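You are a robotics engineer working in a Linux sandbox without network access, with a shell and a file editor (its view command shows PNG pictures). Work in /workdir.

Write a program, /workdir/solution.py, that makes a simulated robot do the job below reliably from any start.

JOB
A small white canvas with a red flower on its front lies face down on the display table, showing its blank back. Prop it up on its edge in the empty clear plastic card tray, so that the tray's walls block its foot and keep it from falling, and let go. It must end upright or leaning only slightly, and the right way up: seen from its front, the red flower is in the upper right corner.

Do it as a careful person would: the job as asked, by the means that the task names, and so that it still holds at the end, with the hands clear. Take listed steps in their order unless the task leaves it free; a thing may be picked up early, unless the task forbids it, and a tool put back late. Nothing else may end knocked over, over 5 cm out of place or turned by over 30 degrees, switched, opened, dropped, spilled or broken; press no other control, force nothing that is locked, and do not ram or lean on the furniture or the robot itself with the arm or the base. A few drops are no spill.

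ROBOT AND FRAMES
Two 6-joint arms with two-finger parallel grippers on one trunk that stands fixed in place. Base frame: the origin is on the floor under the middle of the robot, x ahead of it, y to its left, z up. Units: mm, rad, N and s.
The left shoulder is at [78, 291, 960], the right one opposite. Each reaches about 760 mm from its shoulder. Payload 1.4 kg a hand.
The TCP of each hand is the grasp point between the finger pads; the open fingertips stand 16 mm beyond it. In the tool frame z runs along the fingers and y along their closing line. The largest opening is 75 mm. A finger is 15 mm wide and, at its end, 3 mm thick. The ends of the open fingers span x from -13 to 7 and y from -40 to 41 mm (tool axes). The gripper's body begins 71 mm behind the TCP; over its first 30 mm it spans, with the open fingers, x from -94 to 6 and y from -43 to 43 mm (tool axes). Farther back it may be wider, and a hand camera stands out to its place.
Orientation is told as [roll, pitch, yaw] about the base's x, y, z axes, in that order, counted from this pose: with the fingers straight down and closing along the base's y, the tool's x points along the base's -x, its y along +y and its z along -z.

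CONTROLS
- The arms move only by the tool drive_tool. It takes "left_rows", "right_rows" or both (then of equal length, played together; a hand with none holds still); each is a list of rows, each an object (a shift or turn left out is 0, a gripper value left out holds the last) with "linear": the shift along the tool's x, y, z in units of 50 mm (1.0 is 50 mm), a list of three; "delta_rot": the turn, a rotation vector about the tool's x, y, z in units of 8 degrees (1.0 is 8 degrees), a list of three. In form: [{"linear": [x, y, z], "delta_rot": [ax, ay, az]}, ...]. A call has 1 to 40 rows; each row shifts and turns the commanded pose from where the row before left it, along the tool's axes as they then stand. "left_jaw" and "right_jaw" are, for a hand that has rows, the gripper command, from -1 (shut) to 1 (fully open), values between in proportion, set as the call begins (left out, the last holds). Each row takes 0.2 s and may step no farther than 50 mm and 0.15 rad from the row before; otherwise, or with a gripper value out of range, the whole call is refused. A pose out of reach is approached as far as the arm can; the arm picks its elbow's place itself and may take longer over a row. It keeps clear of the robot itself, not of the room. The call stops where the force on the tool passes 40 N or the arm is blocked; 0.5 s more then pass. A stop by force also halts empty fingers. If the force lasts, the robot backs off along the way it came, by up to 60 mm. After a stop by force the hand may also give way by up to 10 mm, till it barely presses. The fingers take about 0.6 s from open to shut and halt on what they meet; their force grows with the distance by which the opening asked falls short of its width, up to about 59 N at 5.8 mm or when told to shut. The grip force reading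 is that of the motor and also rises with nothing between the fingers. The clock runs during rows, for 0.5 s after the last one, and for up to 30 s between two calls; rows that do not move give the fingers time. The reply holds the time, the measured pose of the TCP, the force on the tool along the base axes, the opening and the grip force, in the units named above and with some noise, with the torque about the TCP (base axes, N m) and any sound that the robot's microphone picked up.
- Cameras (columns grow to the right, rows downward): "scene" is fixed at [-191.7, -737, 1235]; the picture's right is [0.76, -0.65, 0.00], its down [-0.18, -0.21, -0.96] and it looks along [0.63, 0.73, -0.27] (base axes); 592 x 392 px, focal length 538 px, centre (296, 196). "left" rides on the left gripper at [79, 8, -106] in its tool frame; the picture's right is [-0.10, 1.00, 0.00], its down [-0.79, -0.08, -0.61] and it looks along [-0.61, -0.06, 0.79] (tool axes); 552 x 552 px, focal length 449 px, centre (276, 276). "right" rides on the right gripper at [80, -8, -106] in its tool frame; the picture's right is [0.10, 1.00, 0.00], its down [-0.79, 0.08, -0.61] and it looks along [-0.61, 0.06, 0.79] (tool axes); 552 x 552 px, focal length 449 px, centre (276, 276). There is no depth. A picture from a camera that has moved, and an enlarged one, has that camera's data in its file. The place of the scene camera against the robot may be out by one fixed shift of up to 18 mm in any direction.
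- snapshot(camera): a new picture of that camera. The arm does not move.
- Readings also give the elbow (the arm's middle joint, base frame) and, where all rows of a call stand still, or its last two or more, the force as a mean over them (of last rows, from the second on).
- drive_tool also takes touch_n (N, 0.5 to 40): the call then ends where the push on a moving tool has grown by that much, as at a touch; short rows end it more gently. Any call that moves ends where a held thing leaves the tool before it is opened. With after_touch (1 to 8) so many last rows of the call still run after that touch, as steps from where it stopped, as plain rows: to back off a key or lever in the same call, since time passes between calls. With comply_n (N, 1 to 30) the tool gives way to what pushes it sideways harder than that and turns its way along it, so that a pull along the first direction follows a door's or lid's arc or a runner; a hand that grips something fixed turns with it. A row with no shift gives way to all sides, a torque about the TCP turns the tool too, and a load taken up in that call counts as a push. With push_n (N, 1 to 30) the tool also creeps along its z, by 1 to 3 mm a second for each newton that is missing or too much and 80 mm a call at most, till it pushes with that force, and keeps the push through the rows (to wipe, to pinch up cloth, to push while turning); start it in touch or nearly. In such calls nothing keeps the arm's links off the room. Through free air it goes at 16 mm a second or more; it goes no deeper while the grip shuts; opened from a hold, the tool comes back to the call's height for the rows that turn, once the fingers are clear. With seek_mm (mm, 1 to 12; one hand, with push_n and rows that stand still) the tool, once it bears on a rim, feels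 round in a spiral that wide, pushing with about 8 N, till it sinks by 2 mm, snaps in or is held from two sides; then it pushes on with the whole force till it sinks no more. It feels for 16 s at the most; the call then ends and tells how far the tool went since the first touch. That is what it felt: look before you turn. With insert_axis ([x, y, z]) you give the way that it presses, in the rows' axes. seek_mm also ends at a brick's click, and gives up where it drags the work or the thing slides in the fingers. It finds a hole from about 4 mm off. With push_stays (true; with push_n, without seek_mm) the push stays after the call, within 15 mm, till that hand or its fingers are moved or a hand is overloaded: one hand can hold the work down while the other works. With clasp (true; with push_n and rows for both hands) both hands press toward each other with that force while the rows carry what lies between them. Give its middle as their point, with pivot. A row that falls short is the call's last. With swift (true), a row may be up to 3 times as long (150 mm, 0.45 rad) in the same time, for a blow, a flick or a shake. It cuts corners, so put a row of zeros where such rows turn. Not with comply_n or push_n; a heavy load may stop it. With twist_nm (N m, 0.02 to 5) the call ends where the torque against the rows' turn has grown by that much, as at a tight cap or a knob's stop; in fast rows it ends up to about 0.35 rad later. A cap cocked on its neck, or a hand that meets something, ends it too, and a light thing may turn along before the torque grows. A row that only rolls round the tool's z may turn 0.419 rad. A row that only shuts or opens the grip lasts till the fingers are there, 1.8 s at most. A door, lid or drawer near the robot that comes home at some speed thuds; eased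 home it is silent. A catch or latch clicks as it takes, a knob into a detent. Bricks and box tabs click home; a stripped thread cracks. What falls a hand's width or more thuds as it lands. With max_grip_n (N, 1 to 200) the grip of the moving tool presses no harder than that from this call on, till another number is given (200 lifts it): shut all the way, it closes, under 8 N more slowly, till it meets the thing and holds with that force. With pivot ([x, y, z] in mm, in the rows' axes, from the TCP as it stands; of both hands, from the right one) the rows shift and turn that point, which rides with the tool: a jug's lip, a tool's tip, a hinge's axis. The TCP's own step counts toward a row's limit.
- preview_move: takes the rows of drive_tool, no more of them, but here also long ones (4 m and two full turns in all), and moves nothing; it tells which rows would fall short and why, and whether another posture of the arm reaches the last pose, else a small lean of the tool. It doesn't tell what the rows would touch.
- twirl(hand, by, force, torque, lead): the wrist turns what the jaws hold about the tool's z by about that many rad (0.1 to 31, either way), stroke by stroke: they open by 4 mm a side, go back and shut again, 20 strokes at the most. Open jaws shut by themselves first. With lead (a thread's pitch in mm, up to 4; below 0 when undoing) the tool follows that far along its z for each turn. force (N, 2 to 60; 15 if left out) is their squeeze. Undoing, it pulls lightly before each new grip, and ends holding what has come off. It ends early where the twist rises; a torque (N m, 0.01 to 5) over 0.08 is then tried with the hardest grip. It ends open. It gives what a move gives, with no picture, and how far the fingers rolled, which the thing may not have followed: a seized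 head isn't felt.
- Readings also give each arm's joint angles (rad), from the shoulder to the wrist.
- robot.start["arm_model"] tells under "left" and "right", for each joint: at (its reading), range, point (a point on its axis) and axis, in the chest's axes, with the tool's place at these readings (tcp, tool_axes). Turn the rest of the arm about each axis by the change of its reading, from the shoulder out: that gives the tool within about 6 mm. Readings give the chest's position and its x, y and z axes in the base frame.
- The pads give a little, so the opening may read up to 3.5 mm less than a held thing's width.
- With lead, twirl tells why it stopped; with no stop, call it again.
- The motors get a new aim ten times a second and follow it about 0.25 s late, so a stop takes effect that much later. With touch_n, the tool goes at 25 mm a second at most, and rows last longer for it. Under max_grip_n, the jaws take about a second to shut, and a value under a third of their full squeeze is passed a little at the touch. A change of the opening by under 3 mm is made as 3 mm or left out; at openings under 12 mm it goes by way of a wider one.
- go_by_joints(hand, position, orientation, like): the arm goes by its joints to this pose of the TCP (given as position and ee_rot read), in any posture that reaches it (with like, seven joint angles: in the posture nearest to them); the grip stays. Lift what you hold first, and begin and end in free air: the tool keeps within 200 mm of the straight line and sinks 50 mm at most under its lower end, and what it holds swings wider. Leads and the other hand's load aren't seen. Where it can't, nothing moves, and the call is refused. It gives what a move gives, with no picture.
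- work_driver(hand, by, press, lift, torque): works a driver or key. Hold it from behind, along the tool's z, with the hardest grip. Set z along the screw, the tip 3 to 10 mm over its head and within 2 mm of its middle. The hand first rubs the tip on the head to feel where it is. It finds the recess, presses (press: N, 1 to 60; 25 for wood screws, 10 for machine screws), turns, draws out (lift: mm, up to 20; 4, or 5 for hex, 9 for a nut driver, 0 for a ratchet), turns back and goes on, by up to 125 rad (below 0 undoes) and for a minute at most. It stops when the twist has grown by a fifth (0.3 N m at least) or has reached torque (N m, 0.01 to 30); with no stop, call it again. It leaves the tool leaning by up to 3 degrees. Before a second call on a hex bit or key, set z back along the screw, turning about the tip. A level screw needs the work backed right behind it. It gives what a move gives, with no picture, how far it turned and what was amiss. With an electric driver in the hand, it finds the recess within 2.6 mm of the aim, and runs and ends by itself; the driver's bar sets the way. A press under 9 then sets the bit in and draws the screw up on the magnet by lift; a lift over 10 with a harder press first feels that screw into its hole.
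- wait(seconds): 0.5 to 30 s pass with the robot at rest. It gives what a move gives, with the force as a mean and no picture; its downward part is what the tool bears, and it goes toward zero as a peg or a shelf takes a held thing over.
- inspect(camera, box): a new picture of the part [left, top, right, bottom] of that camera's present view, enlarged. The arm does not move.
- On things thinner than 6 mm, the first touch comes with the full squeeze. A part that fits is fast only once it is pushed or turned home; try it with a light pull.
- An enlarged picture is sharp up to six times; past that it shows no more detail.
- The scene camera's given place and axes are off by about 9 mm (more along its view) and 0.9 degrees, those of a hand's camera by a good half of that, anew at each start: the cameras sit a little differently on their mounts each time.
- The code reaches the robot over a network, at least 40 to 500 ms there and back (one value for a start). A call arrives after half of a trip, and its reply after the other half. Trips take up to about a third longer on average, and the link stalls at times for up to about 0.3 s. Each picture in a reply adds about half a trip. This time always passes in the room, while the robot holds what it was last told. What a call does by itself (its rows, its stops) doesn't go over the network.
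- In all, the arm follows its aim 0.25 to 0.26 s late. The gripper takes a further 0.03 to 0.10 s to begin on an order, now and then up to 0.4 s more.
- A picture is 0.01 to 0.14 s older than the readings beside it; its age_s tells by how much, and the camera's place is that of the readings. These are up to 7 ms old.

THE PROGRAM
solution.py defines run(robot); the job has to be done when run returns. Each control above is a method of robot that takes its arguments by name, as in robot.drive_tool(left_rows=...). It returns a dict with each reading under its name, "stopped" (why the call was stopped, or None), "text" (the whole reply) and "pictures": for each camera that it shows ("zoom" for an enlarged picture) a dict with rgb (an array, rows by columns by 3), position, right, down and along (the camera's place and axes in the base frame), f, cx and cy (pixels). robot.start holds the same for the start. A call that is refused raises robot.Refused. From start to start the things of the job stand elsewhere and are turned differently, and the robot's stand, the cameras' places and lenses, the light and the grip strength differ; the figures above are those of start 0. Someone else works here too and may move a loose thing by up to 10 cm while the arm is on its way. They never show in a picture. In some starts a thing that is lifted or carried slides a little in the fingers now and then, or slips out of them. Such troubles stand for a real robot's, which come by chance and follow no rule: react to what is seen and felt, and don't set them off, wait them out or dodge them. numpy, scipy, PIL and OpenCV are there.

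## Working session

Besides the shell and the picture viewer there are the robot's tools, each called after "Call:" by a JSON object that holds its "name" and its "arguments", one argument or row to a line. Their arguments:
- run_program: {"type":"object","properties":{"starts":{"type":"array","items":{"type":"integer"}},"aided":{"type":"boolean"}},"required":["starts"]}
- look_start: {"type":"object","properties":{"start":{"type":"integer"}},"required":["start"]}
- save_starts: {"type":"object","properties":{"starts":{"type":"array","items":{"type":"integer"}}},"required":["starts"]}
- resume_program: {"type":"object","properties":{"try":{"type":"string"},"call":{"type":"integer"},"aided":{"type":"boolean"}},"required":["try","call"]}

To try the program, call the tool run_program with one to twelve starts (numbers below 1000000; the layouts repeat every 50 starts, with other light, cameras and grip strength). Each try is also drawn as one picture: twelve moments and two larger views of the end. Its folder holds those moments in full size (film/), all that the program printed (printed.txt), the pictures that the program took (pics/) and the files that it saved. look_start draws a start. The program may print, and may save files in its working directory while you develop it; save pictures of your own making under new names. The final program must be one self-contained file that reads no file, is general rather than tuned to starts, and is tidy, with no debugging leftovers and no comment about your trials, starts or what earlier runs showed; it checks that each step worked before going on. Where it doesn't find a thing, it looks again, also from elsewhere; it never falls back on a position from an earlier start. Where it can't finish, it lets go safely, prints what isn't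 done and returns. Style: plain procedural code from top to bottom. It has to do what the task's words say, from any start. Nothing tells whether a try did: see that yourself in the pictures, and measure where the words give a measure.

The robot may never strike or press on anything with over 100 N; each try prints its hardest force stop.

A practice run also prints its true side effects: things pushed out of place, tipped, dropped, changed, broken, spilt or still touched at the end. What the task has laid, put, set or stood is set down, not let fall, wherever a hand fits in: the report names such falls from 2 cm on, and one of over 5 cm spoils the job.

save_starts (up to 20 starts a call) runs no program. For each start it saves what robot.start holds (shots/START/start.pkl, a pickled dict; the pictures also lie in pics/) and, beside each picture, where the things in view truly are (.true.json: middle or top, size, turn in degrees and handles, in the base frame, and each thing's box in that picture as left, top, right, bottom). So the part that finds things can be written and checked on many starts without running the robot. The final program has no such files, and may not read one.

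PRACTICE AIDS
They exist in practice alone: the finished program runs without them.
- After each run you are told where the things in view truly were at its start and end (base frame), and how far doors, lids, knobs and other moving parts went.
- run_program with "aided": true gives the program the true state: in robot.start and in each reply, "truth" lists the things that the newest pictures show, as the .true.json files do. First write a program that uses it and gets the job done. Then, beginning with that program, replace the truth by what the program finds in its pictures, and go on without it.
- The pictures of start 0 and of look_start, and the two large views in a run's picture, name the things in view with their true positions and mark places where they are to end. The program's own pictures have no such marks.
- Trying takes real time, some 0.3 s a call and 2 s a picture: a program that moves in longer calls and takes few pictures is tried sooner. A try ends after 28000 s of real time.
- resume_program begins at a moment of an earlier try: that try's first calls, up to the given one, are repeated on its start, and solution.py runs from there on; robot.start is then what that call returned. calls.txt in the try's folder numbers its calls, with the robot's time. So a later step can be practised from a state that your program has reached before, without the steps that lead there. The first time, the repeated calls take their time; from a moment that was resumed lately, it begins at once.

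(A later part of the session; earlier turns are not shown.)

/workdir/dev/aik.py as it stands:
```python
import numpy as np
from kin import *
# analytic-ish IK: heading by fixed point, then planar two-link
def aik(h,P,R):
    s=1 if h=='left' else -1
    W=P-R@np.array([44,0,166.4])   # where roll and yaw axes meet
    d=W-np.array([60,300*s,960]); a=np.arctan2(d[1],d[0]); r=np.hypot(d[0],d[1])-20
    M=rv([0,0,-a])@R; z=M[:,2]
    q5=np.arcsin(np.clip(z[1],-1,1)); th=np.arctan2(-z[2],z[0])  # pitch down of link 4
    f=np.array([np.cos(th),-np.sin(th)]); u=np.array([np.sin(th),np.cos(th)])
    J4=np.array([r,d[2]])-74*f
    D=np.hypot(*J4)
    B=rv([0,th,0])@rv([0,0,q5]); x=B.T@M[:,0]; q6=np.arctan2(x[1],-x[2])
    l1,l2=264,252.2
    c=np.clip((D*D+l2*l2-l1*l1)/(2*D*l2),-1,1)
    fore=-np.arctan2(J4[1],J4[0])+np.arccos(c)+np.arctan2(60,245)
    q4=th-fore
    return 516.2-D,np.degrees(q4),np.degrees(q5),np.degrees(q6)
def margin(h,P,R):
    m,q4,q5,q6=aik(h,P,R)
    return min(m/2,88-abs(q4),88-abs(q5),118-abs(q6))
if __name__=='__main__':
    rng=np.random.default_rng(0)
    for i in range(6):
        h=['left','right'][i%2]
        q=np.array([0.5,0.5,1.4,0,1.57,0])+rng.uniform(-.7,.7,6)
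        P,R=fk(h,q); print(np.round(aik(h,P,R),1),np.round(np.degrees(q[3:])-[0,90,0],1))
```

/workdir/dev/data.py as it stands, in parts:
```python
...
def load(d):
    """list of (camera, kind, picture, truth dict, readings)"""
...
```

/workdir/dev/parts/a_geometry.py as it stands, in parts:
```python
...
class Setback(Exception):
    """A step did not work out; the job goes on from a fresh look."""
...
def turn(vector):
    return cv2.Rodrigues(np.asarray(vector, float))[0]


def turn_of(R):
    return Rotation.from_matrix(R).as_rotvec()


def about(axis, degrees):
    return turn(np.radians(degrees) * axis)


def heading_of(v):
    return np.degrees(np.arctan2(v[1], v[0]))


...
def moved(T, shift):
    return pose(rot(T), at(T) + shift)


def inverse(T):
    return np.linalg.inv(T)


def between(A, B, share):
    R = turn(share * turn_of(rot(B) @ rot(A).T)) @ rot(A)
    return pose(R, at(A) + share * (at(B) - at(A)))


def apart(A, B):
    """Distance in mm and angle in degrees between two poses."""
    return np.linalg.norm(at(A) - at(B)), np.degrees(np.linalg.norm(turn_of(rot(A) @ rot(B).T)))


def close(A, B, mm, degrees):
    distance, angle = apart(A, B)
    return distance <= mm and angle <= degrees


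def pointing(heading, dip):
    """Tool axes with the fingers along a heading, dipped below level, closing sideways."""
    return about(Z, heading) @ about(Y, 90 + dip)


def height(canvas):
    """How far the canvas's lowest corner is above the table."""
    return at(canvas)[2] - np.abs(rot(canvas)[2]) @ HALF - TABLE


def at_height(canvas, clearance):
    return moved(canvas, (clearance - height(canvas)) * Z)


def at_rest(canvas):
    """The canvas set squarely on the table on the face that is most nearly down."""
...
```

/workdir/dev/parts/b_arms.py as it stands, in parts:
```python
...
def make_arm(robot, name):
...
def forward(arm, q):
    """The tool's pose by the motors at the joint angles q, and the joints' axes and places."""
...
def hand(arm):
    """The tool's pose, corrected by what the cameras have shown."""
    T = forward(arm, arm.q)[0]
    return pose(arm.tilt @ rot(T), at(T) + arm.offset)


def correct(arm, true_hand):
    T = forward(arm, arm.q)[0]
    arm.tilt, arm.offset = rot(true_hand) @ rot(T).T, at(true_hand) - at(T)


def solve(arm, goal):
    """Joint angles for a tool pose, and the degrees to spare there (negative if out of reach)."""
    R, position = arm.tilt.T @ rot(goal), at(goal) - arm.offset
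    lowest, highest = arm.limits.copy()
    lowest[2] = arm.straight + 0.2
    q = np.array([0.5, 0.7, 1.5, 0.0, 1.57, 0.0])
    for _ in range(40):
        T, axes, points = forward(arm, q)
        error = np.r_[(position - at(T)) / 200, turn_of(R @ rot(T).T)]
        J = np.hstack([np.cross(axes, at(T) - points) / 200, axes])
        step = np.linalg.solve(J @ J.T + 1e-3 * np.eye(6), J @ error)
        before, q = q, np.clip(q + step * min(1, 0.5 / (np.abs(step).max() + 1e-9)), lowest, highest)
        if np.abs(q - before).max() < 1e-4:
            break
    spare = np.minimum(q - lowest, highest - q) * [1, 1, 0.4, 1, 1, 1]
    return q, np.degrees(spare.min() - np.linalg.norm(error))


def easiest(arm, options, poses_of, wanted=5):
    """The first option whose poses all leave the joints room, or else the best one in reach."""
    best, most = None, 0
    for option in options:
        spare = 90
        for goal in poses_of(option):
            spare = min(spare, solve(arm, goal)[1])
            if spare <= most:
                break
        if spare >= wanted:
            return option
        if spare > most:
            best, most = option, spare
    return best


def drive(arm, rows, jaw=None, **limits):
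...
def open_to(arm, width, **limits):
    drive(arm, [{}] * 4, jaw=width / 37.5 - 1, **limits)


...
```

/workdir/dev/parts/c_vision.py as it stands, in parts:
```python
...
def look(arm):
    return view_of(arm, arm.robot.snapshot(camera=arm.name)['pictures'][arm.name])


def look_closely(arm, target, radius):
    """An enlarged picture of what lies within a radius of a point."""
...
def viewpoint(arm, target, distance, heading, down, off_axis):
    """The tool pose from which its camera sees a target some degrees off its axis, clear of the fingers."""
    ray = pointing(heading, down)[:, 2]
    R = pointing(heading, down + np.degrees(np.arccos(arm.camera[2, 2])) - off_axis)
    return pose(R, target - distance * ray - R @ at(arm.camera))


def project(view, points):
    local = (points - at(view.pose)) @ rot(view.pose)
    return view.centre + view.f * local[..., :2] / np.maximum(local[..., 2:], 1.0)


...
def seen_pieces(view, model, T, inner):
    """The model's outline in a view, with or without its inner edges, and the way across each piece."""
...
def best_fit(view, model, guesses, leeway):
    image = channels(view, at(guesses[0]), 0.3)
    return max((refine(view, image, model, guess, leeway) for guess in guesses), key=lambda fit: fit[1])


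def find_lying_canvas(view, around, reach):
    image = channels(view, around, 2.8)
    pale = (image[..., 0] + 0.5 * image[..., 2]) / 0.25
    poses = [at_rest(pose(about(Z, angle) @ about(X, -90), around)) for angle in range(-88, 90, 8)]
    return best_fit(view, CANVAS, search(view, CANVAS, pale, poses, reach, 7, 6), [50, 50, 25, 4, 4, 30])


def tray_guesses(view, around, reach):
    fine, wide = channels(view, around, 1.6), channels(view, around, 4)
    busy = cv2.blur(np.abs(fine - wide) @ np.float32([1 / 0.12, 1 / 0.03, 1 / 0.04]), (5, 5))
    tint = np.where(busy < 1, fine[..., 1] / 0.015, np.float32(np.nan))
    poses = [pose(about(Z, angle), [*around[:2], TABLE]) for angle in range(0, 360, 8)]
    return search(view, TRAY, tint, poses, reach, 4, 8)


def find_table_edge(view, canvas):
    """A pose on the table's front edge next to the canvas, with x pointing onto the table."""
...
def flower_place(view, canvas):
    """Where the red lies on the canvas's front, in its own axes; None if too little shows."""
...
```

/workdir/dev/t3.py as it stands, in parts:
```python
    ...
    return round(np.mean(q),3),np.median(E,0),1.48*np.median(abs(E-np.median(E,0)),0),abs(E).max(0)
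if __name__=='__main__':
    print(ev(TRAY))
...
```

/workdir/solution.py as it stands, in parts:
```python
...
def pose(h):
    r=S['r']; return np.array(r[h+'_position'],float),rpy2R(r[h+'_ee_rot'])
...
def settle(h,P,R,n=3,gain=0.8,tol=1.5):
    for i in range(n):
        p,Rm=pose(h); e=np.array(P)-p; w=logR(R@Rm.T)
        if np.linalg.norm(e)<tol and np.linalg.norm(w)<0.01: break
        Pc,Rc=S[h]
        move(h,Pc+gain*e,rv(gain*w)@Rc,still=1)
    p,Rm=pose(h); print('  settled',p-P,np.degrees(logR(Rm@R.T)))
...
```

```bash
cd /workdir/dev/parts && cat > d_job.py <<'E'
# Finding things

def match(arm, view, seen, known):
    """Correct the arm's pose, and its view's, so that a thing seen comes to lie where it is known to be."""
    correct(arm, known @ inverse(seen) @ hand(arm))
    view.pose = hand(arm) @ arm.camera


def level(arm, view, canvas):
    """Take a resting canvas as the measure of what is level and where the table is."""
    rest = at_rest(canvas)
    drift = at(rest @ inverse(canvas) @ hand(arm)) - at(hand(arm))
    rest = moved(rest, -drift * [1, 1, 0])
    match(arm, view, canvas, rest)
    return rest


def find_tray(arm, view, around, reach):
    guesses = tray_guesses(view, around, reach)
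    zoom = look_closely(arm, at(guesses[0]) + 35 * Z, 125)
    return best_fit(zoom, TRAY, guesses, [30, 30, 3, 1, 1, 30])


def survey(left, right):
    for arm, heading, y in ((right, 30, 0), (left, -35, 0), (right, 10, -120), (left, -10, 120)):
        target = np.array([630.0, y, TABLE])
        go(arm, viewpoint(arm, target, 450, heading, 50, 17))
        view = look(arm)
        canvas, score = find_lying_canvas(view, target, 220)
        if score > 1.5:
            canvas = level(arm, view, canvas)
            tray, score = find_tray(arm, view, target - 60 * Y, 180)
            if score > 0.8:
                return canvas, tray
    raise Setback('the canvas and the tray were not found')


# Drawing the canvas over the table's edge

def look_from_near(arm, canvas):
    for _ in range(3):
        target = at(canvas)
        options = [viewpoint(arm, target, distance, heading, down, 12)
                   for heading in (-10, -20, -30) for down in (30, 22) for distance in (270, 320)]
        go(arm, easiest(arm, options, lambda goal: [goal]))
        view = look(arm)
        canvas, score = find_lying_canvas(view, target, 120)
        if score < 1.4:
            break
        canvas = level(arm, view, canvas)
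        if np.linalg.norm(at(canvas) - target) < 35:
            edge, clearness = find_table_edge(view, canvas)
            return canvas, edge
    raise Setback('the canvas was not where it had been seen')


def inset(thing, edge):
    """How far a pose lies in from the table's edge."""
    return at(inverse(edge) @ thing)[0]


def pull(arm, canvas, edge, distance):
    """Hook the shut fingers over the canvas's far edge and draw it toward the robot."""
    inward, leftward = rot(edge)[:, 0], rot(edge)[:, 1]
    start = at(canvas) + 15 * leftward
    local, way = (start - at(canvas)) @ rot(canvas), inward @ rot(canvas)
    far = start + inward * np.min((HALF - local * np.sign(way)) / (np.abs(way) + 1e-9)) + HALF[1] * Z

    def strokes(option):
        dip, swing = option
        R = pointing(heading_of(inward) + swing, dip)
        depth = min(13, 20 * np.tan(np.radians(dip)))
        hooked = pose(R, far + depth / np.sin(np.radians(dip)) * R[:, 2] - R @ FINGERTIP)
        return [moved(hooked, 6 * inward), moved(hooked, 6 * inward + 35 * Z), moved(hooked, -distance * inward)]

    option = easiest(arm, itertools.product((45, 40, 35, 30, 25, 20), (0, -10, -20)), strokes, 3)
    if option is None:
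        raise Setback("the canvas's far edge is out of reach")
    behind, above, drawn = strokes(option)
    open_to(arm, 0, max_grip_n=10)
    go(arm, moved(above, 25 * Z - 50 * inward), above)
    settle(arm, behind, pace=10)
    settle(arm, drawn, pace=6, within=4)
    go(arm, moved(drawn, 8 * inward + 10 * Z), moved(drawn, 60 * Z), pace=12)
    open_to(arm, 75)


def draw_over_edge(arm, canvas):
    canvas, edge = look_from_near(arm, canvas)
    extra = -4.0
    for _ in range(6):
        missing = inset(canvas, edge) - 18
        if missing < 4:
            return canvas, edge
        pull(arm, canvas, edge, missing + extra)
        canvas, edge = look_from_near(arm, moved(canvas, -missing * rot(edge)[:, 0]))
        extra = np.clip(extra + 0.7 * (inset(canvas, edge) - 18), -8, 10)
    raise Setback("the canvas did not come over the table's edge")


# Watching from the side

def start_watching(arm, canvas, edge, tray):
    """Post a camera where it sees the canvas and the tray's length; give the three poses as it sees them."""
    target = (at(canvas) + at(tray)) / 2 + 40 * Z
    headings = sorted(range(-75, -24, 5), key=lambda heading: abs(about(Z, heading)[:, 0] @ rot(tray)[:, 0]))
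    options = [viewpoint(arm, target, distance, heading, down, 8)
               for heading in headings for down in (30, 25) for distance in (500, 450, 550)]
    go(arm, moved(hand(arm), 90 * Z), easiest(arm, options, lambda goal: [goal], 3))
    view = look(arm)
    seen, score = find_lying_canvas(view, at(canvas), 120)
    zoom = look_closely(arm, at(seen), 110)
    seen, score = best_fit(zoom, CANVAS, [seen], [20, 20, 20, 4, 4, 4])
    seen = level(arm, zoom, seen)
    view.pose = zoom.pose
    tray, score = find_tray(arm, view, at(tray), 120)
    return seen, seen @ inverse(canvas) @ edge, tray


def see_held(arm, watcher, grip):
    """See the held canvas; correct the arm's pose, and give the canvas's pose in the hand."""
    expected = hand(arm) @ grip
    view = look_closely(watcher, at(expected), 125)
    guesses = [moved(expected, shift) for shift in (0 * Z, 10 * X, -10 * X, 10 * Z, -10 * Z)]
    canvas, score = best_fit(view, CANVAS, guesses, [20, 20, 20, 5, 5, 5])
    if score < 0.7:
        raise Setback('the canvas was not seen in the hand')
    seen = inverse(hand(arm)) @ canvas
    grip = pose(turn(Y * turn_of(rot(seen) @ rot(grip).T)) @ rot(grip), at(seen) * [1, 0, 1])
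    correct(arm, canvas @ inverse(grip))
    return grip, view


def hold_at(arm, watcher, grip, goal, within):
    for _ in range(4):
        settle(arm, goal @ inverse(grip), pace=15, within=within / 2)
        grip, view = see_held(arm, watcher, grip)
        if close(hand(arm) @ grip, goal, within, 2):
            break
    return grip, view


# Standing the canvas up

def corner_grip(side, dip, depth, drop):
    """The canvas's pose in a hand that holds it by its faces, near an upper corner."""
    return inverse(pose(pointing(90 + 90 * side, dip), [side * (HALF[0] - depth), 0, HALF[2] - drop]))


def backed(tool, distance):
    return tool @ pose(position=-distance * Z)


def shut_on_canvas(arm):
    open_to(arm, 0, max_grip_n=35)
    drive(arm, [{}] * 4)
    if not 18 < arm.width < 29:
        raise Setback('the fingers did not get the canvas')


def pick_up(arm, canvas, edge):
    inward = rot(edge)[:, 0]
    side = -np.sign(rot(canvas)[:, 0] @ inward)
    upright = pose(np.array([rot(canvas)[:, 0], np.cross(Z, rot(canvas)[:, 0]), Z]).T, at(canvas))
    spot = at_rest(moved(upright, (45 - inset(canvas, edge)) * inward))

    def grasp(dip):
        tool = canvas @ inverse(corner_grip(side, dip, 10, 19))
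        return moved(tool, (-8 - inset(tool @ pose(position=16 * Z), edge)) * inward)

    def poses(dip):
        standing = spot @ inverse(canvas) @ grasp(dip)
        return [grasp(dip), backed(grasp(dip), 50), standing, moved(standing, 20 * Z)]

    dip = easiest(arm, sorted(range(-30, 36, 5), key=lambda dip: abs(dip - 12)), poses)
    if dip is None:
        raise Setback('the canvas cannot be reached by its faces')
    tool = grasp(dip)
    outlook = moved(tool @ pose(position=[50, 0, -80]), 75 * Z)
    go(arm, moved(outlook, 70 * Z), outlook)
    view = look(arm)
    seen, score = find_lying_canvas(view, at(canvas), 60)
    match(arm, view, seen, canvas)
    settle(arm, moved(backed(tool, 55), 30 * Z), backed(tool, 50), pace=20)
    settle(arm, tool, pace=10, within=3)
    grip = inverse(hand(arm)) @ canvas
    shut_on_canvas(arm)
    return inverse(tool) @ canvas, spot, side


def set_down(arm, watcher, grip, goal):
    """Lower the held canvas to a resting pose; tell whether it got there."""
    for press in (3, 8):
        go(arm, moved(goal, -press * Z) @ inverse(grip), pace=8)
        grip, _ = see_held(arm, watcher, grip)
        if height(hand(arm) @ grip) - height(goal) < 2.5:
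            return grip, True
    return grip, False


def stand_up(arm, watcher, grip, spot):
    lying = hand(arm) @ grip
    path = [at_height(between(lying, spot, share), 22) for share in np.linspace(0, 1, 7)]
    go(arm, *[step @ inverse(grip) for step in path], pace=15)
    grip, view = hold_at(arm, watcher, grip, at_height(spot, 14), 5)
    flower = flower_place(view, hand(arm) @ grip)
    grip, down = set_down(arm, watcher, grip, spot)
    return grip


# Setting the canvas into the tray

def seat(tray, end, lean, yaw):
    R = rot(tray) @ about(Z, 180 * end + yaw) @ about(X, lean)
    return at_height(pose(R, at(tray) + 20 * R[:, 2]), TRAY_FLOOR)


def plan_placing(arm, standing, side, tray):
    options = sorted(itertools.product((0, 1), range(-15, 16, 5), (0, -4, 4, -8, 8), range(10, 61, 5)),
                     key=lambda option: 5 * abs(option[1]) + 6 * abs(option[2]) + abs(option[3] - 25))

    def poses(option):
        tool = inverse(corner_grip(side, option[3], 24, 16))
        goal = seat(tray, *option[:3])
        return [goal @ tool, at_height(goal, TRAY_WALL + 15) @ tool, standing @ tool]

    option = easiest(arm, options, poses, 4)
    if option is None:
        raise Setback('the tray is out of reach')
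    return option[:3], corner_grip(side, option[3], 24, 16)


def take_again(arm, grip, new_grip):
    """With the fingers loosely round the standing canvas, slide the hand to another grip."""
    standing, holding = hand(arm) @ grip, hand(arm)
    open_to(arm, 52)
    tool = standing @ inverse(new_grip)
    settle(arm, *[between(holding, tool, share) for share in (0.25, 0.5, 0.75, 1)], pace=12)
    shut_on_canvas(arm)


def set_into_tray(arm, watcher, grip, tray, way):
    goal = seat(tray, *way)
    lifted, over = at_height(hand(arm) @ grip, TRAY_WALL + 18), at_height(goal, TRAY_WALL + 18)
    go(arm, *[between(lifted, over, share) @ inverse(grip) for share in np.linspace(0, 1, 5)], pace=20)
    grip, view = hold_at(arm, watcher, grip, over, 6)
    grip, view = hold_at(arm, watcher, grip, at_height(goal, 70), 2)
    go(arm, at_height(goal, 45) @ inverse(grip), pace=6)
    grip, view = see_held(arm, watcher, grip)
    grip, view = hold_at(arm, watcher, grip, at_height(goal, 15), 3)
    grip, down = set_down(arm, watcher, grip, goal)
    holding = hand(arm)
    open_to(arm, 48)
    go(arm, moved(backed(holding, 15), 15 * Z), moved(backed(holding, 50), 40 * Z), pace=10)
    go(arm, moved(backed(holding, 120), 70 * Z))


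def run(robot):
    left, right = make_arm(robot, 'left'), make_arm(robot, 'right')
    canvas, tray = survey(left, right)
    canvas, edge = draw_over_edge(left, canvas)
    canvas, edge, tray = start_watching(left, canvas, edge, tray)
    grip, spot, side = pick_up(right, canvas, edge)
    grip = stand_up(right, left, grip, spot)
    way, new_grip = plan_placing(right, hand(right) @ grip, side, tray)
    take_again(right, grip, new_grip)
    set_into_tray(right, left, new_grip, tray, way)
    look_closely(left, at(tray) + 60 * Z, 125)
E
cd /workdir/dev && cat > wrap.py <<'E'


# ---------------------------------------------------------------- development logging
import pickle as _pk, traceback as _tb, time as _time
np.set_printoptions(precision=1, suppress=True, linewidth=220)
_LOG = []; _TR = {}; _F = open('trace.txt', 'w'); _N = [0, 0.0]; _DEPTH = [0]
def _say(*a):
    print(f'{_N[0]:3d} {_N[1]:5.1f}', ' ' * _DEPTH[0], *a, file=_F, flush=True)
def _p(T):
    if T is None: return 'None'
    R = T[:3, :3]; k = np.abs(R[2]).argmax()
    return f'[{T[0,3]:.1f} {T[1,3]:.1f} {T[2,3]:.1f} hx{heading_of(R[:,0]):.1f} up{"xyz"[k]}{"+-"[int(R[2,k]<0)]} t{np.degrees(np.arccos(min(1,abs(R[2,k])))):.1f}]'
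def _truth():
    o = ''
    for k, t in _TR.items():
        o += f" {k}={[int(v) for v in t.get('centre') or t.get('top')]} y{t.get('yaw')} t{t.get('tilt')}"
    return o
class _Proxy:
    def __init__(s, r): s.r = r; s.start = r.start; s.Refused = r.Refused; s._t(r.start)
    def _t(s, r):
        T = r.get('truth') or []
        if isinstance(T, dict): T = T['things']
        for t in T:
            if t['name'] == 'red flower canvas': _TR['C'] = t
            if t['name'] in ('right card tray', 'right acrylic card tray'): _TR['T'] = t
    def __getattr__(s, n):
        def f(**k):
            r = getattr(s.r, n)(**k); _N[0] += 1; _N[1] = r.get('time', _N[1]); s._t(r)
            if n == 'drive_tool':
                h = 'left' if 'left_rows' in k else 'right'
                extra = [l for l in r['text'].split('\n') if ':' not in l or l.split(':')[0] not in r]
                _LOG.append(('drive', _N[0], h, {a: b for a, b in r.items() if a not in ('pictures', 'truth')}))
                if r['stopped'] or any('sound' in a or 'hear' in a for a in r): _say('!!', r['stopped'], {a: r[a] for a in r if 'sound' in a or 'hear' in a})
                if extra: _say('??', extra)
            return r
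        return f
def _wrap(name, show):
    g = globals(); f = g.get(name)
    if f is None: return
    def w(*a, **k):
        if show is None: _say('>', name); _DEPTH[0] += 1
        try: r = f(*a, **k)
        finally:
            if show is None: _DEPTH[0] -= 1
        if show: show(r, *a, **k)
        return r
    g[name] = w
def _go(r, arm, *goals, **k):
    H = hand(arm); _say('go', arm.name[0], at(goals[-1]), 'err', at(H) - at(goals[-1]), f'{apart(H, goals[-1])[1]:.1f}deg spare {solve(arm, goals[-1])[1]:.0f} w{arm.width}', _truth().split(' T=')[0])
def _fit(r, view, model, guesses, leeway):
    _LOG.append(('fit', _N[0], 'C' if model is CANVAS else 'T', SimpleNamespace(**vars(view)), r, guesses, dict(_TR)))
    _say('FIT', 'C' if model is CANVAS else 'T', _p(r[0]), f'score {r[1]:.2f} moved {apart(r[0], guesses[0])[0]:.1f}/{apart(r[0], guesses[0])[1]:.1f} |', _truth())
_wrap('go', _go); _wrap('best_fit', _fit)
_wrap('open_to', lambda r, arm, w, **k: _say('jaw', arm.name[0], w, '->', arm.width, _truth().split(' T=')[0]))
_wrap('level', lambda r, arm, *a: _say('level', _p(r), 'tilt', np.degrees(turn_of(arm.tilt)), 'offset', arm.offset))
_wrap('find_table_edge', lambda r, v, c: (_say('EDGE', _p(r[0]), f'{r[1]:.2f} inset {inset(c, r[0]):.1f}'), _LOG.append(('edge', _N[0], SimpleNamespace(**vars(v)), r, c, dict(_TR)))))
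_wrap('flower_place', lambda r, *a: _say('flower', r))
_wrap('easiest', lambda r, *a: _say('chose', _p(r) if isinstance(r, np.ndarray) else r))
for _n in 'survey look_from_near pull draw_over_edge start_watching pick_up stand_up set_down plan_placing take_again set_into_tray find_tray let_go take_standing verify'.split(): _wrap(_n, None)
_run = run
def run(robot):
    t0 = _time.process_time()
    try: _run(_Proxy(robot))
    except Exception as e:
        _say(_tb.format_exc()); print('FAILED', repr(e))
    _say('end cpu', _time.process_time() - t0, _truth())
    _pk.dump(_LOG, open('log.pkl', 'wb'))
E
cat > build.sh <<'E'
#!/bin/bash
cd /workdir/dev; cat parts/*.py > main.py
if [ "$1" = final ]; then cp main.py ../solution.py; else cat main.py wrap.py $1 > ../solution.py; fi
python -m pyflakes main.py 2>/dev/null || python -m py_compile main.py
E
chmod +x build.sh; ./build.sh; python - <<'E'
import pickle,time
from main import *
class R: start=pickle.load(open('/workdir/shots/0/start.pkl','rb'))
r=make_arm(R,'right'); l=make_arm(R,'left')
print(r.straight, r.camera.round(2), hand(r).round(2), pointing(0,90).round(2), pointing(0,0).round(2))
t=time.time(); print(solve(r,viewpoint(r,np.array([630,0,740.]),450,30,50,17)), time.time()-t)
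t=time.time(); print(solve(l,viewpoint(l,np.array([630,0,740.]),450,-35,50,17)), time.time()-t)
t=time.time(); print(solve(r,pose(pointing(0,60),[900,0,800])), time.time()-t)
from aik import margin
rng=np.random.default_rng(0); bad=0
for i in range(500):
    a=[l,r][i%2]; q=rng.uniform([-.3,-.2,.6,-1.4,.4,-1.9],[1.3,1.9,2.7,1.4,2.7,1.9]); T=forward(a,q)[0]; q2,s=solve(a,T)
    if np.abs(q2-q).max()>0.002: bad+=1; print(q.round(2),q2.round(2),s) if bad<8 else 0
print(bad)
E
```

```text
0.2402775190339006 [[ 1.0000e-01 -7.9000e-01 -6.1000e-01  7.9970e+01]
 [ 1.0000e+00  7.0000e-02  6.0000e-02 -7.7200e+00]
 [-0.0000e+00 -6.1000e-01  7.9000e-01 -1.0645e+02]
 [ 0.0000e+00  0.0000e+00  0.0000e+00  1.0000e+00]] [[-1.0000e+00 -0.0000e+00 -0.0000e+00  3.1569e+02]
 [-0.0000e+00  1.0000e+00  1.0000e-02 -1.0459e+02]
 [ 0.0000e+00  1.0000e-02 -1.0000e+00  9.8642e+02]
 [ 0.0000e+00  0.0000e+00  0.0000e+00  1.0000e+00]] [[-1.  0.  0.]
 [ 0.  1.  0.]
 [-0.  0. -1.]] [[ 0.  0.  1.]
 [ 0.  1.  0.]
 [-1.  0.  0.]]
(array([ 0.48510241,  0.71406707,  0.72124632,  1.36997033,  1.55808341,
       -0.03645274]), np.float64(6.439165051390571)) 0.002244234085083008
(array([ 0.44778511,  0.71998686,  0.70929579,  1.37969276,  1.51713757,
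       -0.15400619]), np.float64(6.176765453670026)) 0.0015704631805419922
(array([0.36134346, 2.05949   , 0.44027752, 1.53589   , 1.7479598 ,
       0.31735159]), np.float64(-215.88512014327873)) 0.007946014404296875
[ 0.72  0.37  0.69 -1.35  2.27  1.57] [0.72 1.73 0.44 1.54 2.24 1.59] -310.02737485566706
[ 0.67  1.33  1.74  1.22  2.28 -1.89] [0.61 0.92 2.1  1.16 2.36 2.06] -130.15841412413835
[ 1.22 -0.14  0.74 -1.32  1.93 -1.06] [-1.92 -0.38  0.64  0.46  1.21  2.06] -1.1374961970076716
[0.4  1.89 2.4  0.34 0.85 0.71] [0.41 1.89 2.4  0.34 0.84 0.71] 9.703734848832298
[0.51 1.81 2.47 1.25 0.82 1.27] [ 1.06  2.06  3.05 -1.54  0.03 -2.06] -84.5243571152563
[ 0.65  1.85  2.34  1.18  1.6  -1.61] [2.96 2.06 0.44 1.54 1.17 2.06] -209.83713339871522
6
```

```bash
cd /workdir/dev && python - <<'E'
s=open('parts/b_arms.py').read()
a=s.index('def solve('); b=s.index('def easiest(')
s=s[:a]+'''def solve(arm, goal):
    """Joint angles for a tool pose, and the degrees to spare there (negative if out of reach)."""
    R, position = arm.tilt.T @ rot(goal), at(goal) - arm.offset
    lowest, highest = arm.limits.copy()
    lowest[2] = arm.straight + 0.2
    answers = []
    for q in (np.array([0.5, 1.0, 1.3, 0.0, 1.57, 0.0]), arm.q):
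        for _ in range(40):
            T, axes, points = forward(arm, q)
            error = np.r_[(position - at(T)) / 200, turn_of(R @ rot(T).T)]
            J = np.hstack([np.cross(axes, at(T) - points) / 200, axes])
            step = np.linalg.solve(J @ J.T + 1e-3 * np.eye(6), J @ error)
            before, q = q, np.clip(q + step * min(1, 0.4 / (np.abs(step).max() + 1e-9)), lowest, highest)
            if np.abs(q - before).max() < 1e-4:
                break
        spare = np.minimum(q - lowest, highest - q) * [1, 1, 0.4, 1, 1, 1]
        answers.append((q, np.degrees(spare.min() - np.linalg.norm(error))))
        if answers[-1][1] > -10:
            break
    return max(answers, key=lambda answer: answer[1])


'''+s[b:]
open('parts/b_arms.py','w').write(s)
E
./build.sh
```

```text
(no output)
```

Call:
{"name": "run_program", "arguments": {
  "starts": [1],
  "aided": true
}}

```text
start 1: the program ran to its end; ended at 136 s after 80 calls; force stops 0; side effects: none; picture: runs/012_start1/film.png
truly, at the start (base frame, mm): red flower canvas middle [593.0, 81.0, 752.0], turned 180.0 degrees; right card tray top [608.0, -35.0, 742.0], turned 9.0 degrees; black loop flower middle [614.0, -313.0, 836.0], turned -89.0 degrees; contact card bundle middle [611.0, -189.0, 773.0], turned -104.0 degrees; right acrylic card tray middle [608.0, -35.0, 785.0], turned 9.0 degrees; picture sign middle [664.0, -202.0, 826.0], turned -104.0 degrees; business card stand middle [611.0, -189.0, 760.0], turned -104.0 degrees; workshop flyer pad middle [693.0, 252.0, 887.0], turned -95.0 degrees; clipboard middle [697.0, 252.0, 889.0], turned -95.0 degrees; small clear bottle middle [634.0, -338.0, 789.0], turned -90.0 degrees
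truly, at the end (base frame, mm): red flower canvas middle [576.0, 65.0, 801.0], turned -170.0 degrees; right card tray top [611.0, -41.0, 742.0], turned 10.0 degrees; workshop flyer pad middle [688.0, 253.0, 883.0], turned -95.0 degrees; right acrylic card tray middle [611.0, -41.0, 785.0], turned 10.0 degrees; clipboard middle [691.0, 253.0, 885.0], turned -95.0 degrees; clipboard clip middle [740.0, 248.0, 1007.0], turned to -0.9 degrees (shut -3.0, open 25.0); wire easel middle [709.0, 251.0, 834.0], turned -95.0 degrees; wire flower middle [630.0, 419.0, 762.0], turned -90.0 degrees; picture sign middle [664.0, -202.0, 826.0], turned -104.0 degrees; contact card bundle middle [611.0, -189.0, 773.0], turned -104.0 degrees; business card stand middle [611.0, -189.0, 760.0], turned -104.0 degrees; white dahlia bouquet middle [838.0, -36.0, 988.0], turned -90.0 degrees; ribbed blue vase middle [850.0, -56.0, 863.0], turned -90.0 degrees; wire flower middle [580.0, 516.0, 771.0], turned -102.0 degrees; teal flower card middle [849.0, 431.0, 867.0], turned -90.0 degrees; black loop flower middle [614.0, -313.0, 836.0], turned -89.0 degrees
truly, parts that move: clipboard clip turns from -3 (shut) to 25 (open) degrees: -1.1 at the start, -1.1 to -0.9 on the way, -0.9 at the end
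FAILED Setback('the right arm was stopped: stopped in row 5 (right hand): the held thing left the tool; the commanded pose is now the measured one')
```

```bash
cd /workdir; cut -c1-210 runs/012_start1/trace.txt
```

```text
  0   0.0  > survey
  1   2.4   go r [ 471.1  -83.3 1010.1] err [3.3 0.3 1.1] 0.7deg spare 7 w75.1  C=[593, 81, 752] y180.0 t90
  2   2.4   FIT C [599.6 89.1 751.8 hx1.1 upy- t0.7] score 1.98 moved 6.0/1.3 |  C=[593, 81, 752] y180.0 t90 T=[608, -35, 785] y9.0 t0
  2   2.4   level [597.0 87.7 752.5 hx1.1 upy- t0.0] tilt [-0.3  0.6  0. ] offset [0.  0.  2.9]
  2   2.4   > find_tray
  3   2.4    FIT T [613.5 -29.6 741.5 hx8.9 upz+ t1.1] score 1.13 moved 5.1/1.4 |  C=[593, 81, 752] y180.0 t90 T=[608, -35, 785] y9.0 t0
  3   2.4  > draw_over_edge
  3   2.4   > look_from_near
  3   2.4    chose [488.8 99.1 844.8 hx170.0 upz- t34.3]
  4   8.8    go l [488.8  99.1 844.8] err [-1.8  1.7 -1.7] 0.3deg spare 30 w75.1  C=[593, 81, 752] y180.0 t90
  5   8.8    FIT C [584.0 89.0 749.3 hx91.6 upy- t7.8] score 1.49 moved 98.3/8.6 |  C=[593, 81, 752] y180.0 t90 T=[608, -35, 785] y9.0 t0
  5   8.8    level [595.8 89.6 752.5 hx91.6 upy- t0.0] tilt [ 0.4 -7.7 -0. ] offset [  0.    0.  -10.7]
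  5   8.8    EDGE [538.3 82.0 740.0 hx7.5 upz+ t0.0] 0.22 inset 58.0
  5   8.8   > pull
  5   8.8    chose (40, 0)
  6  15.6    jaw l 0 -> 0.0  C=[593, 81, 752] y180.0 t90
  7  18.6    go l [669.7 114.4 802.6] err [ 0.4 -3.6  9.3] 0.8deg spare 5 w0.0  C=[593, 81, 752] y180.0 t90
  8  20.5    go l [669.7 114.4 767.6] err [ 0.4  1.2 -5. ] 0.4deg spare 7 w0.0  C=[593, 81, 752] y180.0 t90
  9  21.7    go l [669.7 114.4 767.6] err [ -4.2  -1.4 -10.5] 0.8deg spare 7 w0.0  C=[593, 81, 752] y180.0 t90
 10  22.9    go l [669.7 114.4 767.6] err [-2.6  1.6 -4.8] 0.9deg spare 7 w0.0  C=[593, 81, 752] y180.0 t90
 11  23.9    go l [669.7 114.4 767.6] err [-0.7  0.2  0.1] 0.4deg spare 7 w0.0  C=[593, 81, 752] y180.0 t90
 12  27.1    go l [628.1 109.  767.6] err [2.8 0.8 6.6] 1.0deg spare 16 w0.0  C=[593, 81, 752] y180.0 t90
 13  28.6    go l [628.1 109.  767.6] err [ 3.6 -1.9 10.3] 0.8deg spare 16 w0.0  C=[593, 81, 752] y180.0 t90
 14  29.9    go l [628.1 109.  767.6] err [-0.  -0.4 -0.1] 0.2deg spare 16 w0.0  C=[593, 81, 752] y180.0 t90
 15  32.4    go l [628.1 109.  827.6] err [ 1.  -0.4  2. ] 0.5deg spare 14 w0.0  C=[593, 81, 752] y180.0 t90
 16  34.2    jaw l 75 -> 74.7  C=[593, 81, 752] y180.0 t90
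 16  34.2   > look_from_near
 16  34.2    chose [447.9 95.7 844.8 hx170.0 upz- t34.3]
 17  37.2    go l [447.9  95.7 844.8] err [ 0.9 -1.1  1.4] 0.6deg spare 30 w74.7  C=[593, 81, 752] y180.0 t90
 18  37.2    FIT C [611.5 81.9 748.8 hx1.1 upy- t5.3] score 1.81 moved 4.5/87.0 |  C=[593, 81, 752] y180.0 t90 T=[608, -35, 785] y9.0 t0
 18  37.2    level [601.8 81.1 752.5 hx1.1 upy- t0.0] tilt [-0.  -2.4  0. ] offset [0.  0.  7.6]
 18  37.2    chose [493.6 92.5 844.8 hx170.0 upz- t34.3]
 19  39.1    go l [493.6  92.5 844.8] err [ 6.5 -0.8  5. ] 0.8deg spare 28 w74.7  C=[593, 81, 752] y180.0 t90
 20  39.1    FIT C [603.1 82.1 751.6 hx1.6 upy- t0.1] score 2.00 moved 1.9/1.6 |  C=[593, 81, 752] y180.0 t90 T=[608, -35, 785] y9.0 t0
 20  39.1    level [602.9 82.2 752.5 hx1.6 upy- t0.0] tilt [-0.  -2.3  0. ] offset [0.  0.  8.7]
 20  39.1    EDGE [547.3 75.8 740.0 hx6.5 upz+ t0.0] 0.23 inset 56.0
 20  39.1   > pull
 20  39.1    chose (45, 0)
 21  45.9    jaw l 0 -> 0.0  C=[593, 81, 752] y180.0 t90
 22  48.5    go l [668.9 104.8 803.3] err [ 1.  -1.9  2.3] 0.5deg spare 6 w0.0  C=[593, 81, 752] y180.0 t90
 23  50.5    go l [668.9 104.8 768.3] err [-3.2  0.9 -3.3] 0.6deg spare 7 w0.0  C=[593, 81, 752] y180.0 t90
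 24  51.5    go l [668.9 104.8 768.3] err [-3.3  1.4 -4.3] 0.8deg spare 7 w0.0  C=[593, 81, 752] y180.0 t90
 25  52.5    go l [668.9 104.8 768.3] err [-1.6  0.7 -3. ] 0.4deg spare 7 w0.0  C=[593, 81, 752] y180.0 t90
 26  53.5    go l [668.9 104.8 768.3] err [-1.9  0.6 -3.7] 0.5deg spare 7 w0.0  C=[593, 81, 752] y180.0 t90
 27  54.5    go l [668.9 104.8 768.3] err [-1.3 -1.  -2.1] 0.3deg spare 7 w0.0  C=[593, 81, 752] y180.0 t90
 28  57.5    go l [615.2  98.7 768.3] err [ 4.1  2.4 -1.2] 0.7deg spare 18 w0.0  C=[556, 69, 752] y-168.0 t90
 29  58.7    go l [615.2  98.7 768.3] err [ 0.4  1.8 -0.5] 0.5deg spare 18 w0.0  C=[553, 68, 752] y-168.0 t90
 30  60.9    go l [615.2  98.7 828.3] err [-2.9 -0.5 -4.2] 1.4deg spare 17 w0.0  C=[553, 68, 752] y-167.0 t90
 31  63.1    jaw l 75 -> 74.7  C=[553, 68, 752] y-167.0 t90
 31  63.1   > look_from_near
 31  63.1    chose [457.0 89.3 844.8 hx170.0 upz- t34.3]
 32  65.5    go l [457.   89.3 844.8] err [-0.   0.6  1.3] 0.5deg spare 28 w74.7  C=[553, 68, 752] y-167.0 t90
 33  65.5    FIT C [563.5 67.8 752.3 hx14.0 upy- t0.1] score 1.98 moved 8.3/2.0 |  C=[553, 68, 752] y-167.0 t90 T=[608, -35, 785] y9.0 t0
 33  65.5    level [563.5 67.7 752.5 hx14.0 upy- t0.0] tilt [-0.  -2.3  0. ] offset [0.  0.  8.9]
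 33  65.5    EDGE [560.0 67.7 740.0 hx1.0 upz+ t0.0] 0.22 inset 3.5
 33  65.5  > start_watching
 33  65.5   chose [511.9 275.7 960.7 hx105.0 upz- t30.3]
 34  70.1   go l [511.9 275.7 960.7] err [ 0.5 -1.1  3.1] 0.2deg spare 10 w74.7  C=[553, 68, 752] y-167.0 t90
 35  70.1   FIT C [552.4 62.0 751.7 hx13.8 upy- t1.3] score 2.00 moved 14.8/93.8 |  C=[553, 68, 752] y-167.0 t90 T=[608, -35, 785] y9.0 t0
 36  70.1   FIT C [552.9 61.0 750.7 hx14.0 upy- t1.1] score 2.00 moved 1.5/0.3 |  C=[553, 68, 752] y-167.0 t90 T=[608, -35, 785] y9.0 t0
 36  70.1   level [557.1 61.1 752.5 hx14.0 upy- t0.0] tilt [-0.  -3.5  0. ] offset [ 0.  0. 10.]
 36  70.1   > find_tray
 37  70.1    FIT T [613.1 -39.6 742.3 hx8.9 upz+ t0.4] score 1.02 moved 2.3/7.2 |  C=[553, 68, 752] y-167.0 t90 T=[608, -35, 785] y9.0 t0
 37  70.1  > pick_up
 37  70.1   chose 10
 38  77.8   go r [452.7  36.2 827.5] err [-0.4 -0.   2.1] 0.6deg spare 4 w75.1  C=[553, 68, 752] y-167.0 t90
 39  77.8   FIT C [551.2 76.7 754.6 hx12.7 upy- t0.5] score 1.70 moved 11.9/4.7 |  C=[553, 68, 752] y-167.0 t90 T=[608, -35, 785] y9.0 t0
 40  80.7   go r [479.2  88.2 752.5] err [-0.9 -0.9 -2.6] 0.4deg spare 17 w75.1  C=[555, 69, 752] y-169.0 t90
 41  81.7   go r [479.2  88.2 752.5] err [-2.5 -3.8 -9.2] 1.5deg spare 17 w75.1  C=[555, 69, 752] y-169.0 t90
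 42  82.7   go r [479.2  88.2 752.5] err [-0.6  0.2  2. ] 0.4deg spare 17 w75.1  C=[555, 69, 752] y-169.0 t90
 43  83.7   go r [479.2  88.2 752.5] err [1.1 2.8 4.5] 0.6deg spare 17 w75.1  C=[555, 69, 752] y-169.0 t90
 44  84.7   go r [479.2  88.2 752.5] err [0.4 1.  1.8] 0.4deg spare 17 w75.1  C=[555, 69, 752] y-169.0 t90
 45  86.7   go r [529.   91.7 752.5] err [-11.6   1.7   0. ] 1.4deg spare 11 w74.7  C=[555, 69, 752] y-169.0 t90
 46  87.9   go r [529.   91.7 752.5] err [-9.2  1.   1.2] 1.8deg spare 11 w74.7  C=[555, 69, 752] y-169.0 t90
 47  89.1   go r [529.   91.7 752.5] err [-9.1  0.4 -0.1] 1.8deg spare 11 w74.7  C=[555, 69, 752] y-169.0 t90
 48  90.1   go r [529.   91.7 752.5] err [-8.9 -0.   0.1] 2.0deg spare 11 w74.7  C=[555, 69, 752] y-169.0 t90
 49  91.1   go r [529.   91.7 752.5] err [-8.7 -0.   1.3] 2.0deg spare 11 w74.7  C=[555, 69, 752] y-169.0 t90
 50  94.3   jaw r 0 -> 24.8  C=[556, 69, 753] y-170.0 t90
 51  95.7  > stand_up
 52 102.3   go r [579.3  57.  859.4] err [ 11.6 -17.9  -9.8] 2.2deg spare 26 w24.4  C=[599, 57, 802] y-168.0 t2
 53 104.0   go r [579.3  57.  851.4] err [2.3 2.6 7.1] 1.0deg spare 26 w24.4  C=[591, 76, 801] y-168.0 t1
 54 105.1   go r [579.3  57.  851.4] err [3.1 1.7 6.8] 1.2deg spare 26 w24.4  C=[592, 77, 802] y-167.0 t1
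 55 106.1   go r [579.3  57.  851.4] err [2.  2.7 5.8] 1.1deg spare 26 w24.4  C=[592, 76, 802] y-167.0 t1
 56 107.1   go r [579.3  57.  851.4] err [1.9 2.7 5.6] 1.1deg spare 26 w24.4  C=[592, 76, 802] y-167.0 t1
 57 108.1   go r [579.3  57.  851.4] err [0.8 1.8 6. ] 1.6deg spare 26 w24.4  C=[591, 76, 802] y-167.0 t2
 58 108.1   FIT C [594.0 67.2 806.0 hx13.0 upz+ t10.1] score 1.39 moved 16.9/9.3 |  C=[591, 76, 802] y-167.0 t2 T=[611, -41, 785] y10.0 t0
 59 109.8   go r [584.   58.2 866.6] err [-4.   1.9 -7.5] 1.9deg spare 25 w24.4  C=[590, 73, 804] y-165.0 t9
 60 110.8   go r [584.   58.2 866.6] err [-1.1 -3.1 -6.2] 1.6deg spare 25 w24.4  C=[592, 69, 805] y-166.0 t10
 61 112.1   go r [584.   58.2 866.6] err [-0.4 -1.6 -2.5] 0.7deg spare 25 w24.4  C=[592, 70, 807] y-166.0 t9
 62 113.2   go r [584.   58.2 866.6] err [ 0.  -1.4 -1. ] 0.3deg spare 25 w24.4  C=[593, 71, 809] y-166.0 t9
 63 113.2   FIT C [595.9 63.8 806.4 hx14.6 upz+ t3.8] score 1.23 moved 8.8/3.7 |  C=[593, 71, 809] y-166.0 t9 T=[611, -41, 785] y10.0 t0
 64 114.5   go r [585.3  58.5 874.1] err [-2.4 -0.8 -3.8] 0.7deg spare 26 w24.4  C=[593, 67, 813] y-167.0 t6
 65 115.5   go r [585.3  58.5 874.1] err [-1.2 -2.6 -5.5] 1.5deg spare 26 w24.4  C=[594, 65, 812] y-167.0 t6
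 66 116.5   go r [585.3  58.5 874.1] err [ 0.8 -0.9  0. ] 0.3deg spare 26 w24.4  C=[597, 68, 817] y-167.0 t5
 67 116.5   FIT C [599.3 61.8 818.3 hx13.6 upz+ t5.2] score 1.14 moved 3.4/5.3 |  C=[597, 68, 817] y-167.0 t5 T=[611, -41, 785] y10.0 t0
 68 117.9   go r [585.2  58.5 870.9] err [-0.5  0.7 -0.6] 0.3deg spare 27 w24.4  C=[595, 68, 813] y-167.0 t0
 69 117.9   FIT C [597.4 61.5 813.6 hx15.3 upz+ t0.3] score 1.50 moved 1.6/1.3 |  C=[595, 68, 813] y-167.0 t0 T=[611, -41, 785] y10.0 t0
 69 117.9   flower [-7.6 12.5 25.5]
 69 117.9   > set_down
 70 119.9    go r [586.7  58.9 854.8] err [0.  0.1 2.7] 0.6deg spare 26 w24.4  C=[598, 68, 801] y-168.0 t1
 71 119.9    FIT C [600.8 61.2 802.0 hx13.4 upz+ t0.3] score 1.55 moved 2.5/0.6 |  C=[598, 68, 801] y-168.0 t1 T=[611, -41, 785] y10.0 t0
 71 119.9  > plan_placing
 71 119.9   chose (0, 0, 0, 25)
 71 119.9  > take_again
 72 122.6   jaw r 52 -> 52.5  C=[598, 68, 801] y-168.0 t0
 73 125.0   go r [571.4  53.7 846.8] err [4.  1.  8.4] 1.4deg spare 24 w52.5  C=[598, 68, 801] y-168.0 t0
 74 126.5   go r [571.4  53.7 846.8] err [ 0.3  1.5 -1.7] 0.6deg spare 24 w52.5  C=[598, 68, 801] y-168.0 t0
 75 127.7   go r [571.4  53.7 846.8] err [-1.3 -2.3 -3.7] 0.8deg spare 24 w52.5  C=[598, 68, 801] y-168.0 t0
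 76 128.8   go r [571.4  53.7 846.8] err [0.4 1.4 1.4] 0.2deg spare 24 w52.5  C=[598, 68, 801] y-168.0 t0
 77 129.8   go r [571.4  53.7 846.8] err [0.4 0.9 1.1] 0.5deg spare 24 w52.5  C=[598, 68, 801] y-168.0 t0
 78 132.2   jaw r 0 -> 24.4  C=[598, 68, 801] y-168.0 t1
 79 133.6  > set_into_tray
 80 135.6   !! stopped in row 5 (right hand): the held thing left the tool; the commanded pose is now the measured one {}
 80 135.6  Traceback (most recent call last):
  File "solution.py", line 769, in run
    try: _run(_Proxy(robot))
         ~~~~^^^^^^^^^^^^^^^
  File "solution.py", line 705, in run
    set_into_tray(right, left, new_grip, tray, way)
    ~~~~~~~~~~~~~^^^^^^^^^^^^^^^^^^^^^^^^^^^^^^^^^^
  File "solution.py", line 748, in w
    try: r = f(*a, **k)
             ~^^^^^^^^^
  File "solution.py", line 683, in set_into_tray
    go(arm, *[between(lifted, over, share) @ inverse(grip) for share in np.linspace(0, 1, 5)], pace=20)
    ~~^^^^^^^^^^^^^^^^^^^^^^^^^^^^^^^^^^^^^^^^^^^^^^^^^^^^^^^^^^^^^^^^^^^^^^^^^^^^^^^^^^^^^^^^^^^^^^^^^
  File "solution.py", line 748, in w
    try: r = f(*a, **k)
             ~^^^^^^^^^
  File "solution.py", line 236, in go
    drive(arm, rows + [{}])
    ~~~~~^^^^^^^^^^^^^^^^^^
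  File "solution.py", line 211, in drive
    raise Setback(f'the {arm.name} arm was stopped: {reply["stopped"]}')
<run_path>.Setback: the right arm was stopped: stopped in row 5 (right hand): the held thing left the tool; the commanded pose is now the measured one

 80 135.6  end cpu 8.011248671  C=[576, 65, 801] y-170.0 t0 T=[611, -41, 785] y10.0 t0
```

View /workdir/runs/012_start1/film.png

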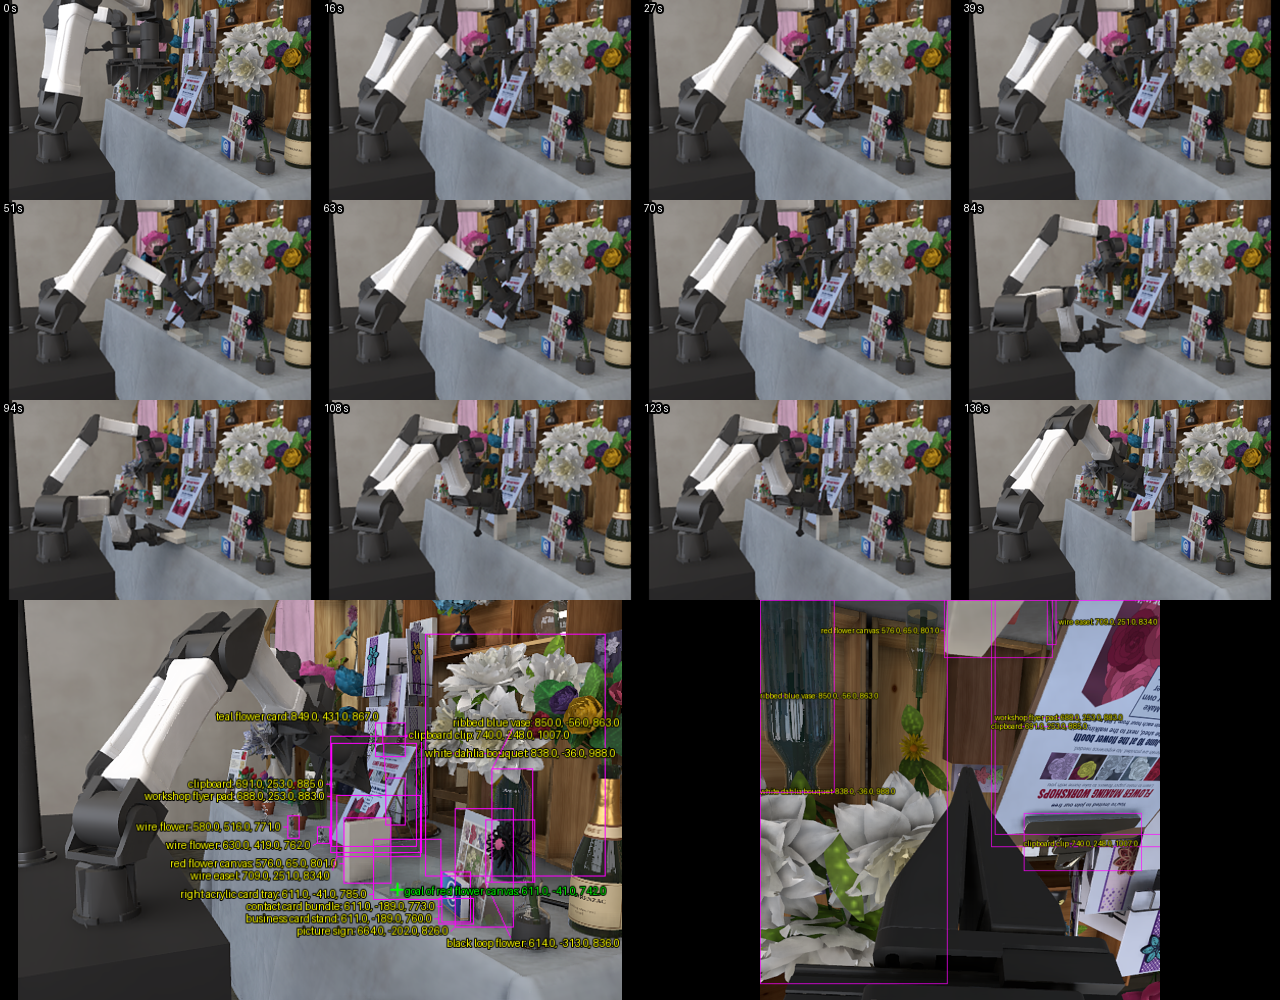

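```bash
cd /workdir/dev && cat > show.py <<'E'
import sys,pickle,glob
from main import *
def overlay(e,L,plain=False):
    kind=e[0]
    view=e[3] if kind=='fit' else e[2]
    im=np.ascontiguousarray(view.rgb).copy()
    if im.mean()<120: im=np.clip(im*(120/im.mean()),0,255).astype(np.uint8)
    def line(a,b,col):
        a,b=project(view,np.array([a,b])); cv2.line(im,tuple(((a-.5)*16).astype(int)),tuple(((b-.5)*16).astype(int)),col,1,cv2.LINE_AA,4)
    if not plain:
      if kind=='fit':
        m=CANVAS if e[2]=='C' else TRAY
        mid,half,_=seen_pieces(view,m,e[4][0],m is CANVAS)
        for a,b in zip(mid-.4*half,mid+.4*half): line(a,b,(255,0,0))
        if len(e)>7:
          for H,w in e[7]:
            if np.linalg.norm(at(H)-at(view.pose))<200: continue
            for s in (-1,1):
                P=at(H,[[7,s*w/2,-40],[7,s*w/2,16],[-8,s*w/2,16],[-55,s*w/2,-30]])
                for a,b in zip(P,P[1:]): line(a,b,(0,255,255) if s>0 else (255,255,0))
      else:
        for y in range(-260,260,20): line(at(e[3][0],[0,y,0]),at(e[3][0],[0,y+8,0]),(255,0,0))
    im=np.ascontiguousarray(im[::-1,::-1])
    cv2.putText(im,f"{e[1]} {e[2] if kind=='fit' else 'E'} {e[4][1] if kind=='fit' else e[3][1]:.2f}",(5,20),0,.6,(255,255,0),2)
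    return im
if __name__=='__main__':
    ims=[]
    for a in sys.argv[1:]:
        if a.startswith('-'): continue
        if '_' in a: L=pickle.load(open(f'/workdir/runs/{a.split("_")[0]}_start{a.split("_")[1]}/log.pkl','rb')); continue
        kind='edge' if a[0]=='e' else 'fit'; n=int(a.strip('eCTp'))
        es=[e for e in L if e[0]==kind and e[1]==n and (a[0] not in 'CT' or e[2]==a[0])]
        ims.append(overlay(es[-1],L,a.endswith('p')))
    k=3 if len(ims)!=4 else 2; k=min(k,len(ims))
    while len(ims)%k: ims.append(ims[0]*0)
    M=np.vstack([np.hstack(ims[i:i+k]) for i in range(0,len(ims),k)])
    if '-s' in sys.argv: M=cv2.resize(M,None,fx=.7,fy=.7,interpolation=cv2.INTER_AREA)
    cv2.imwrite('/tmp/a.png',M[...,::-1])
E
python show.py 012_1 e20 e33 39 58 71 T37
```

```text
(no output)
```

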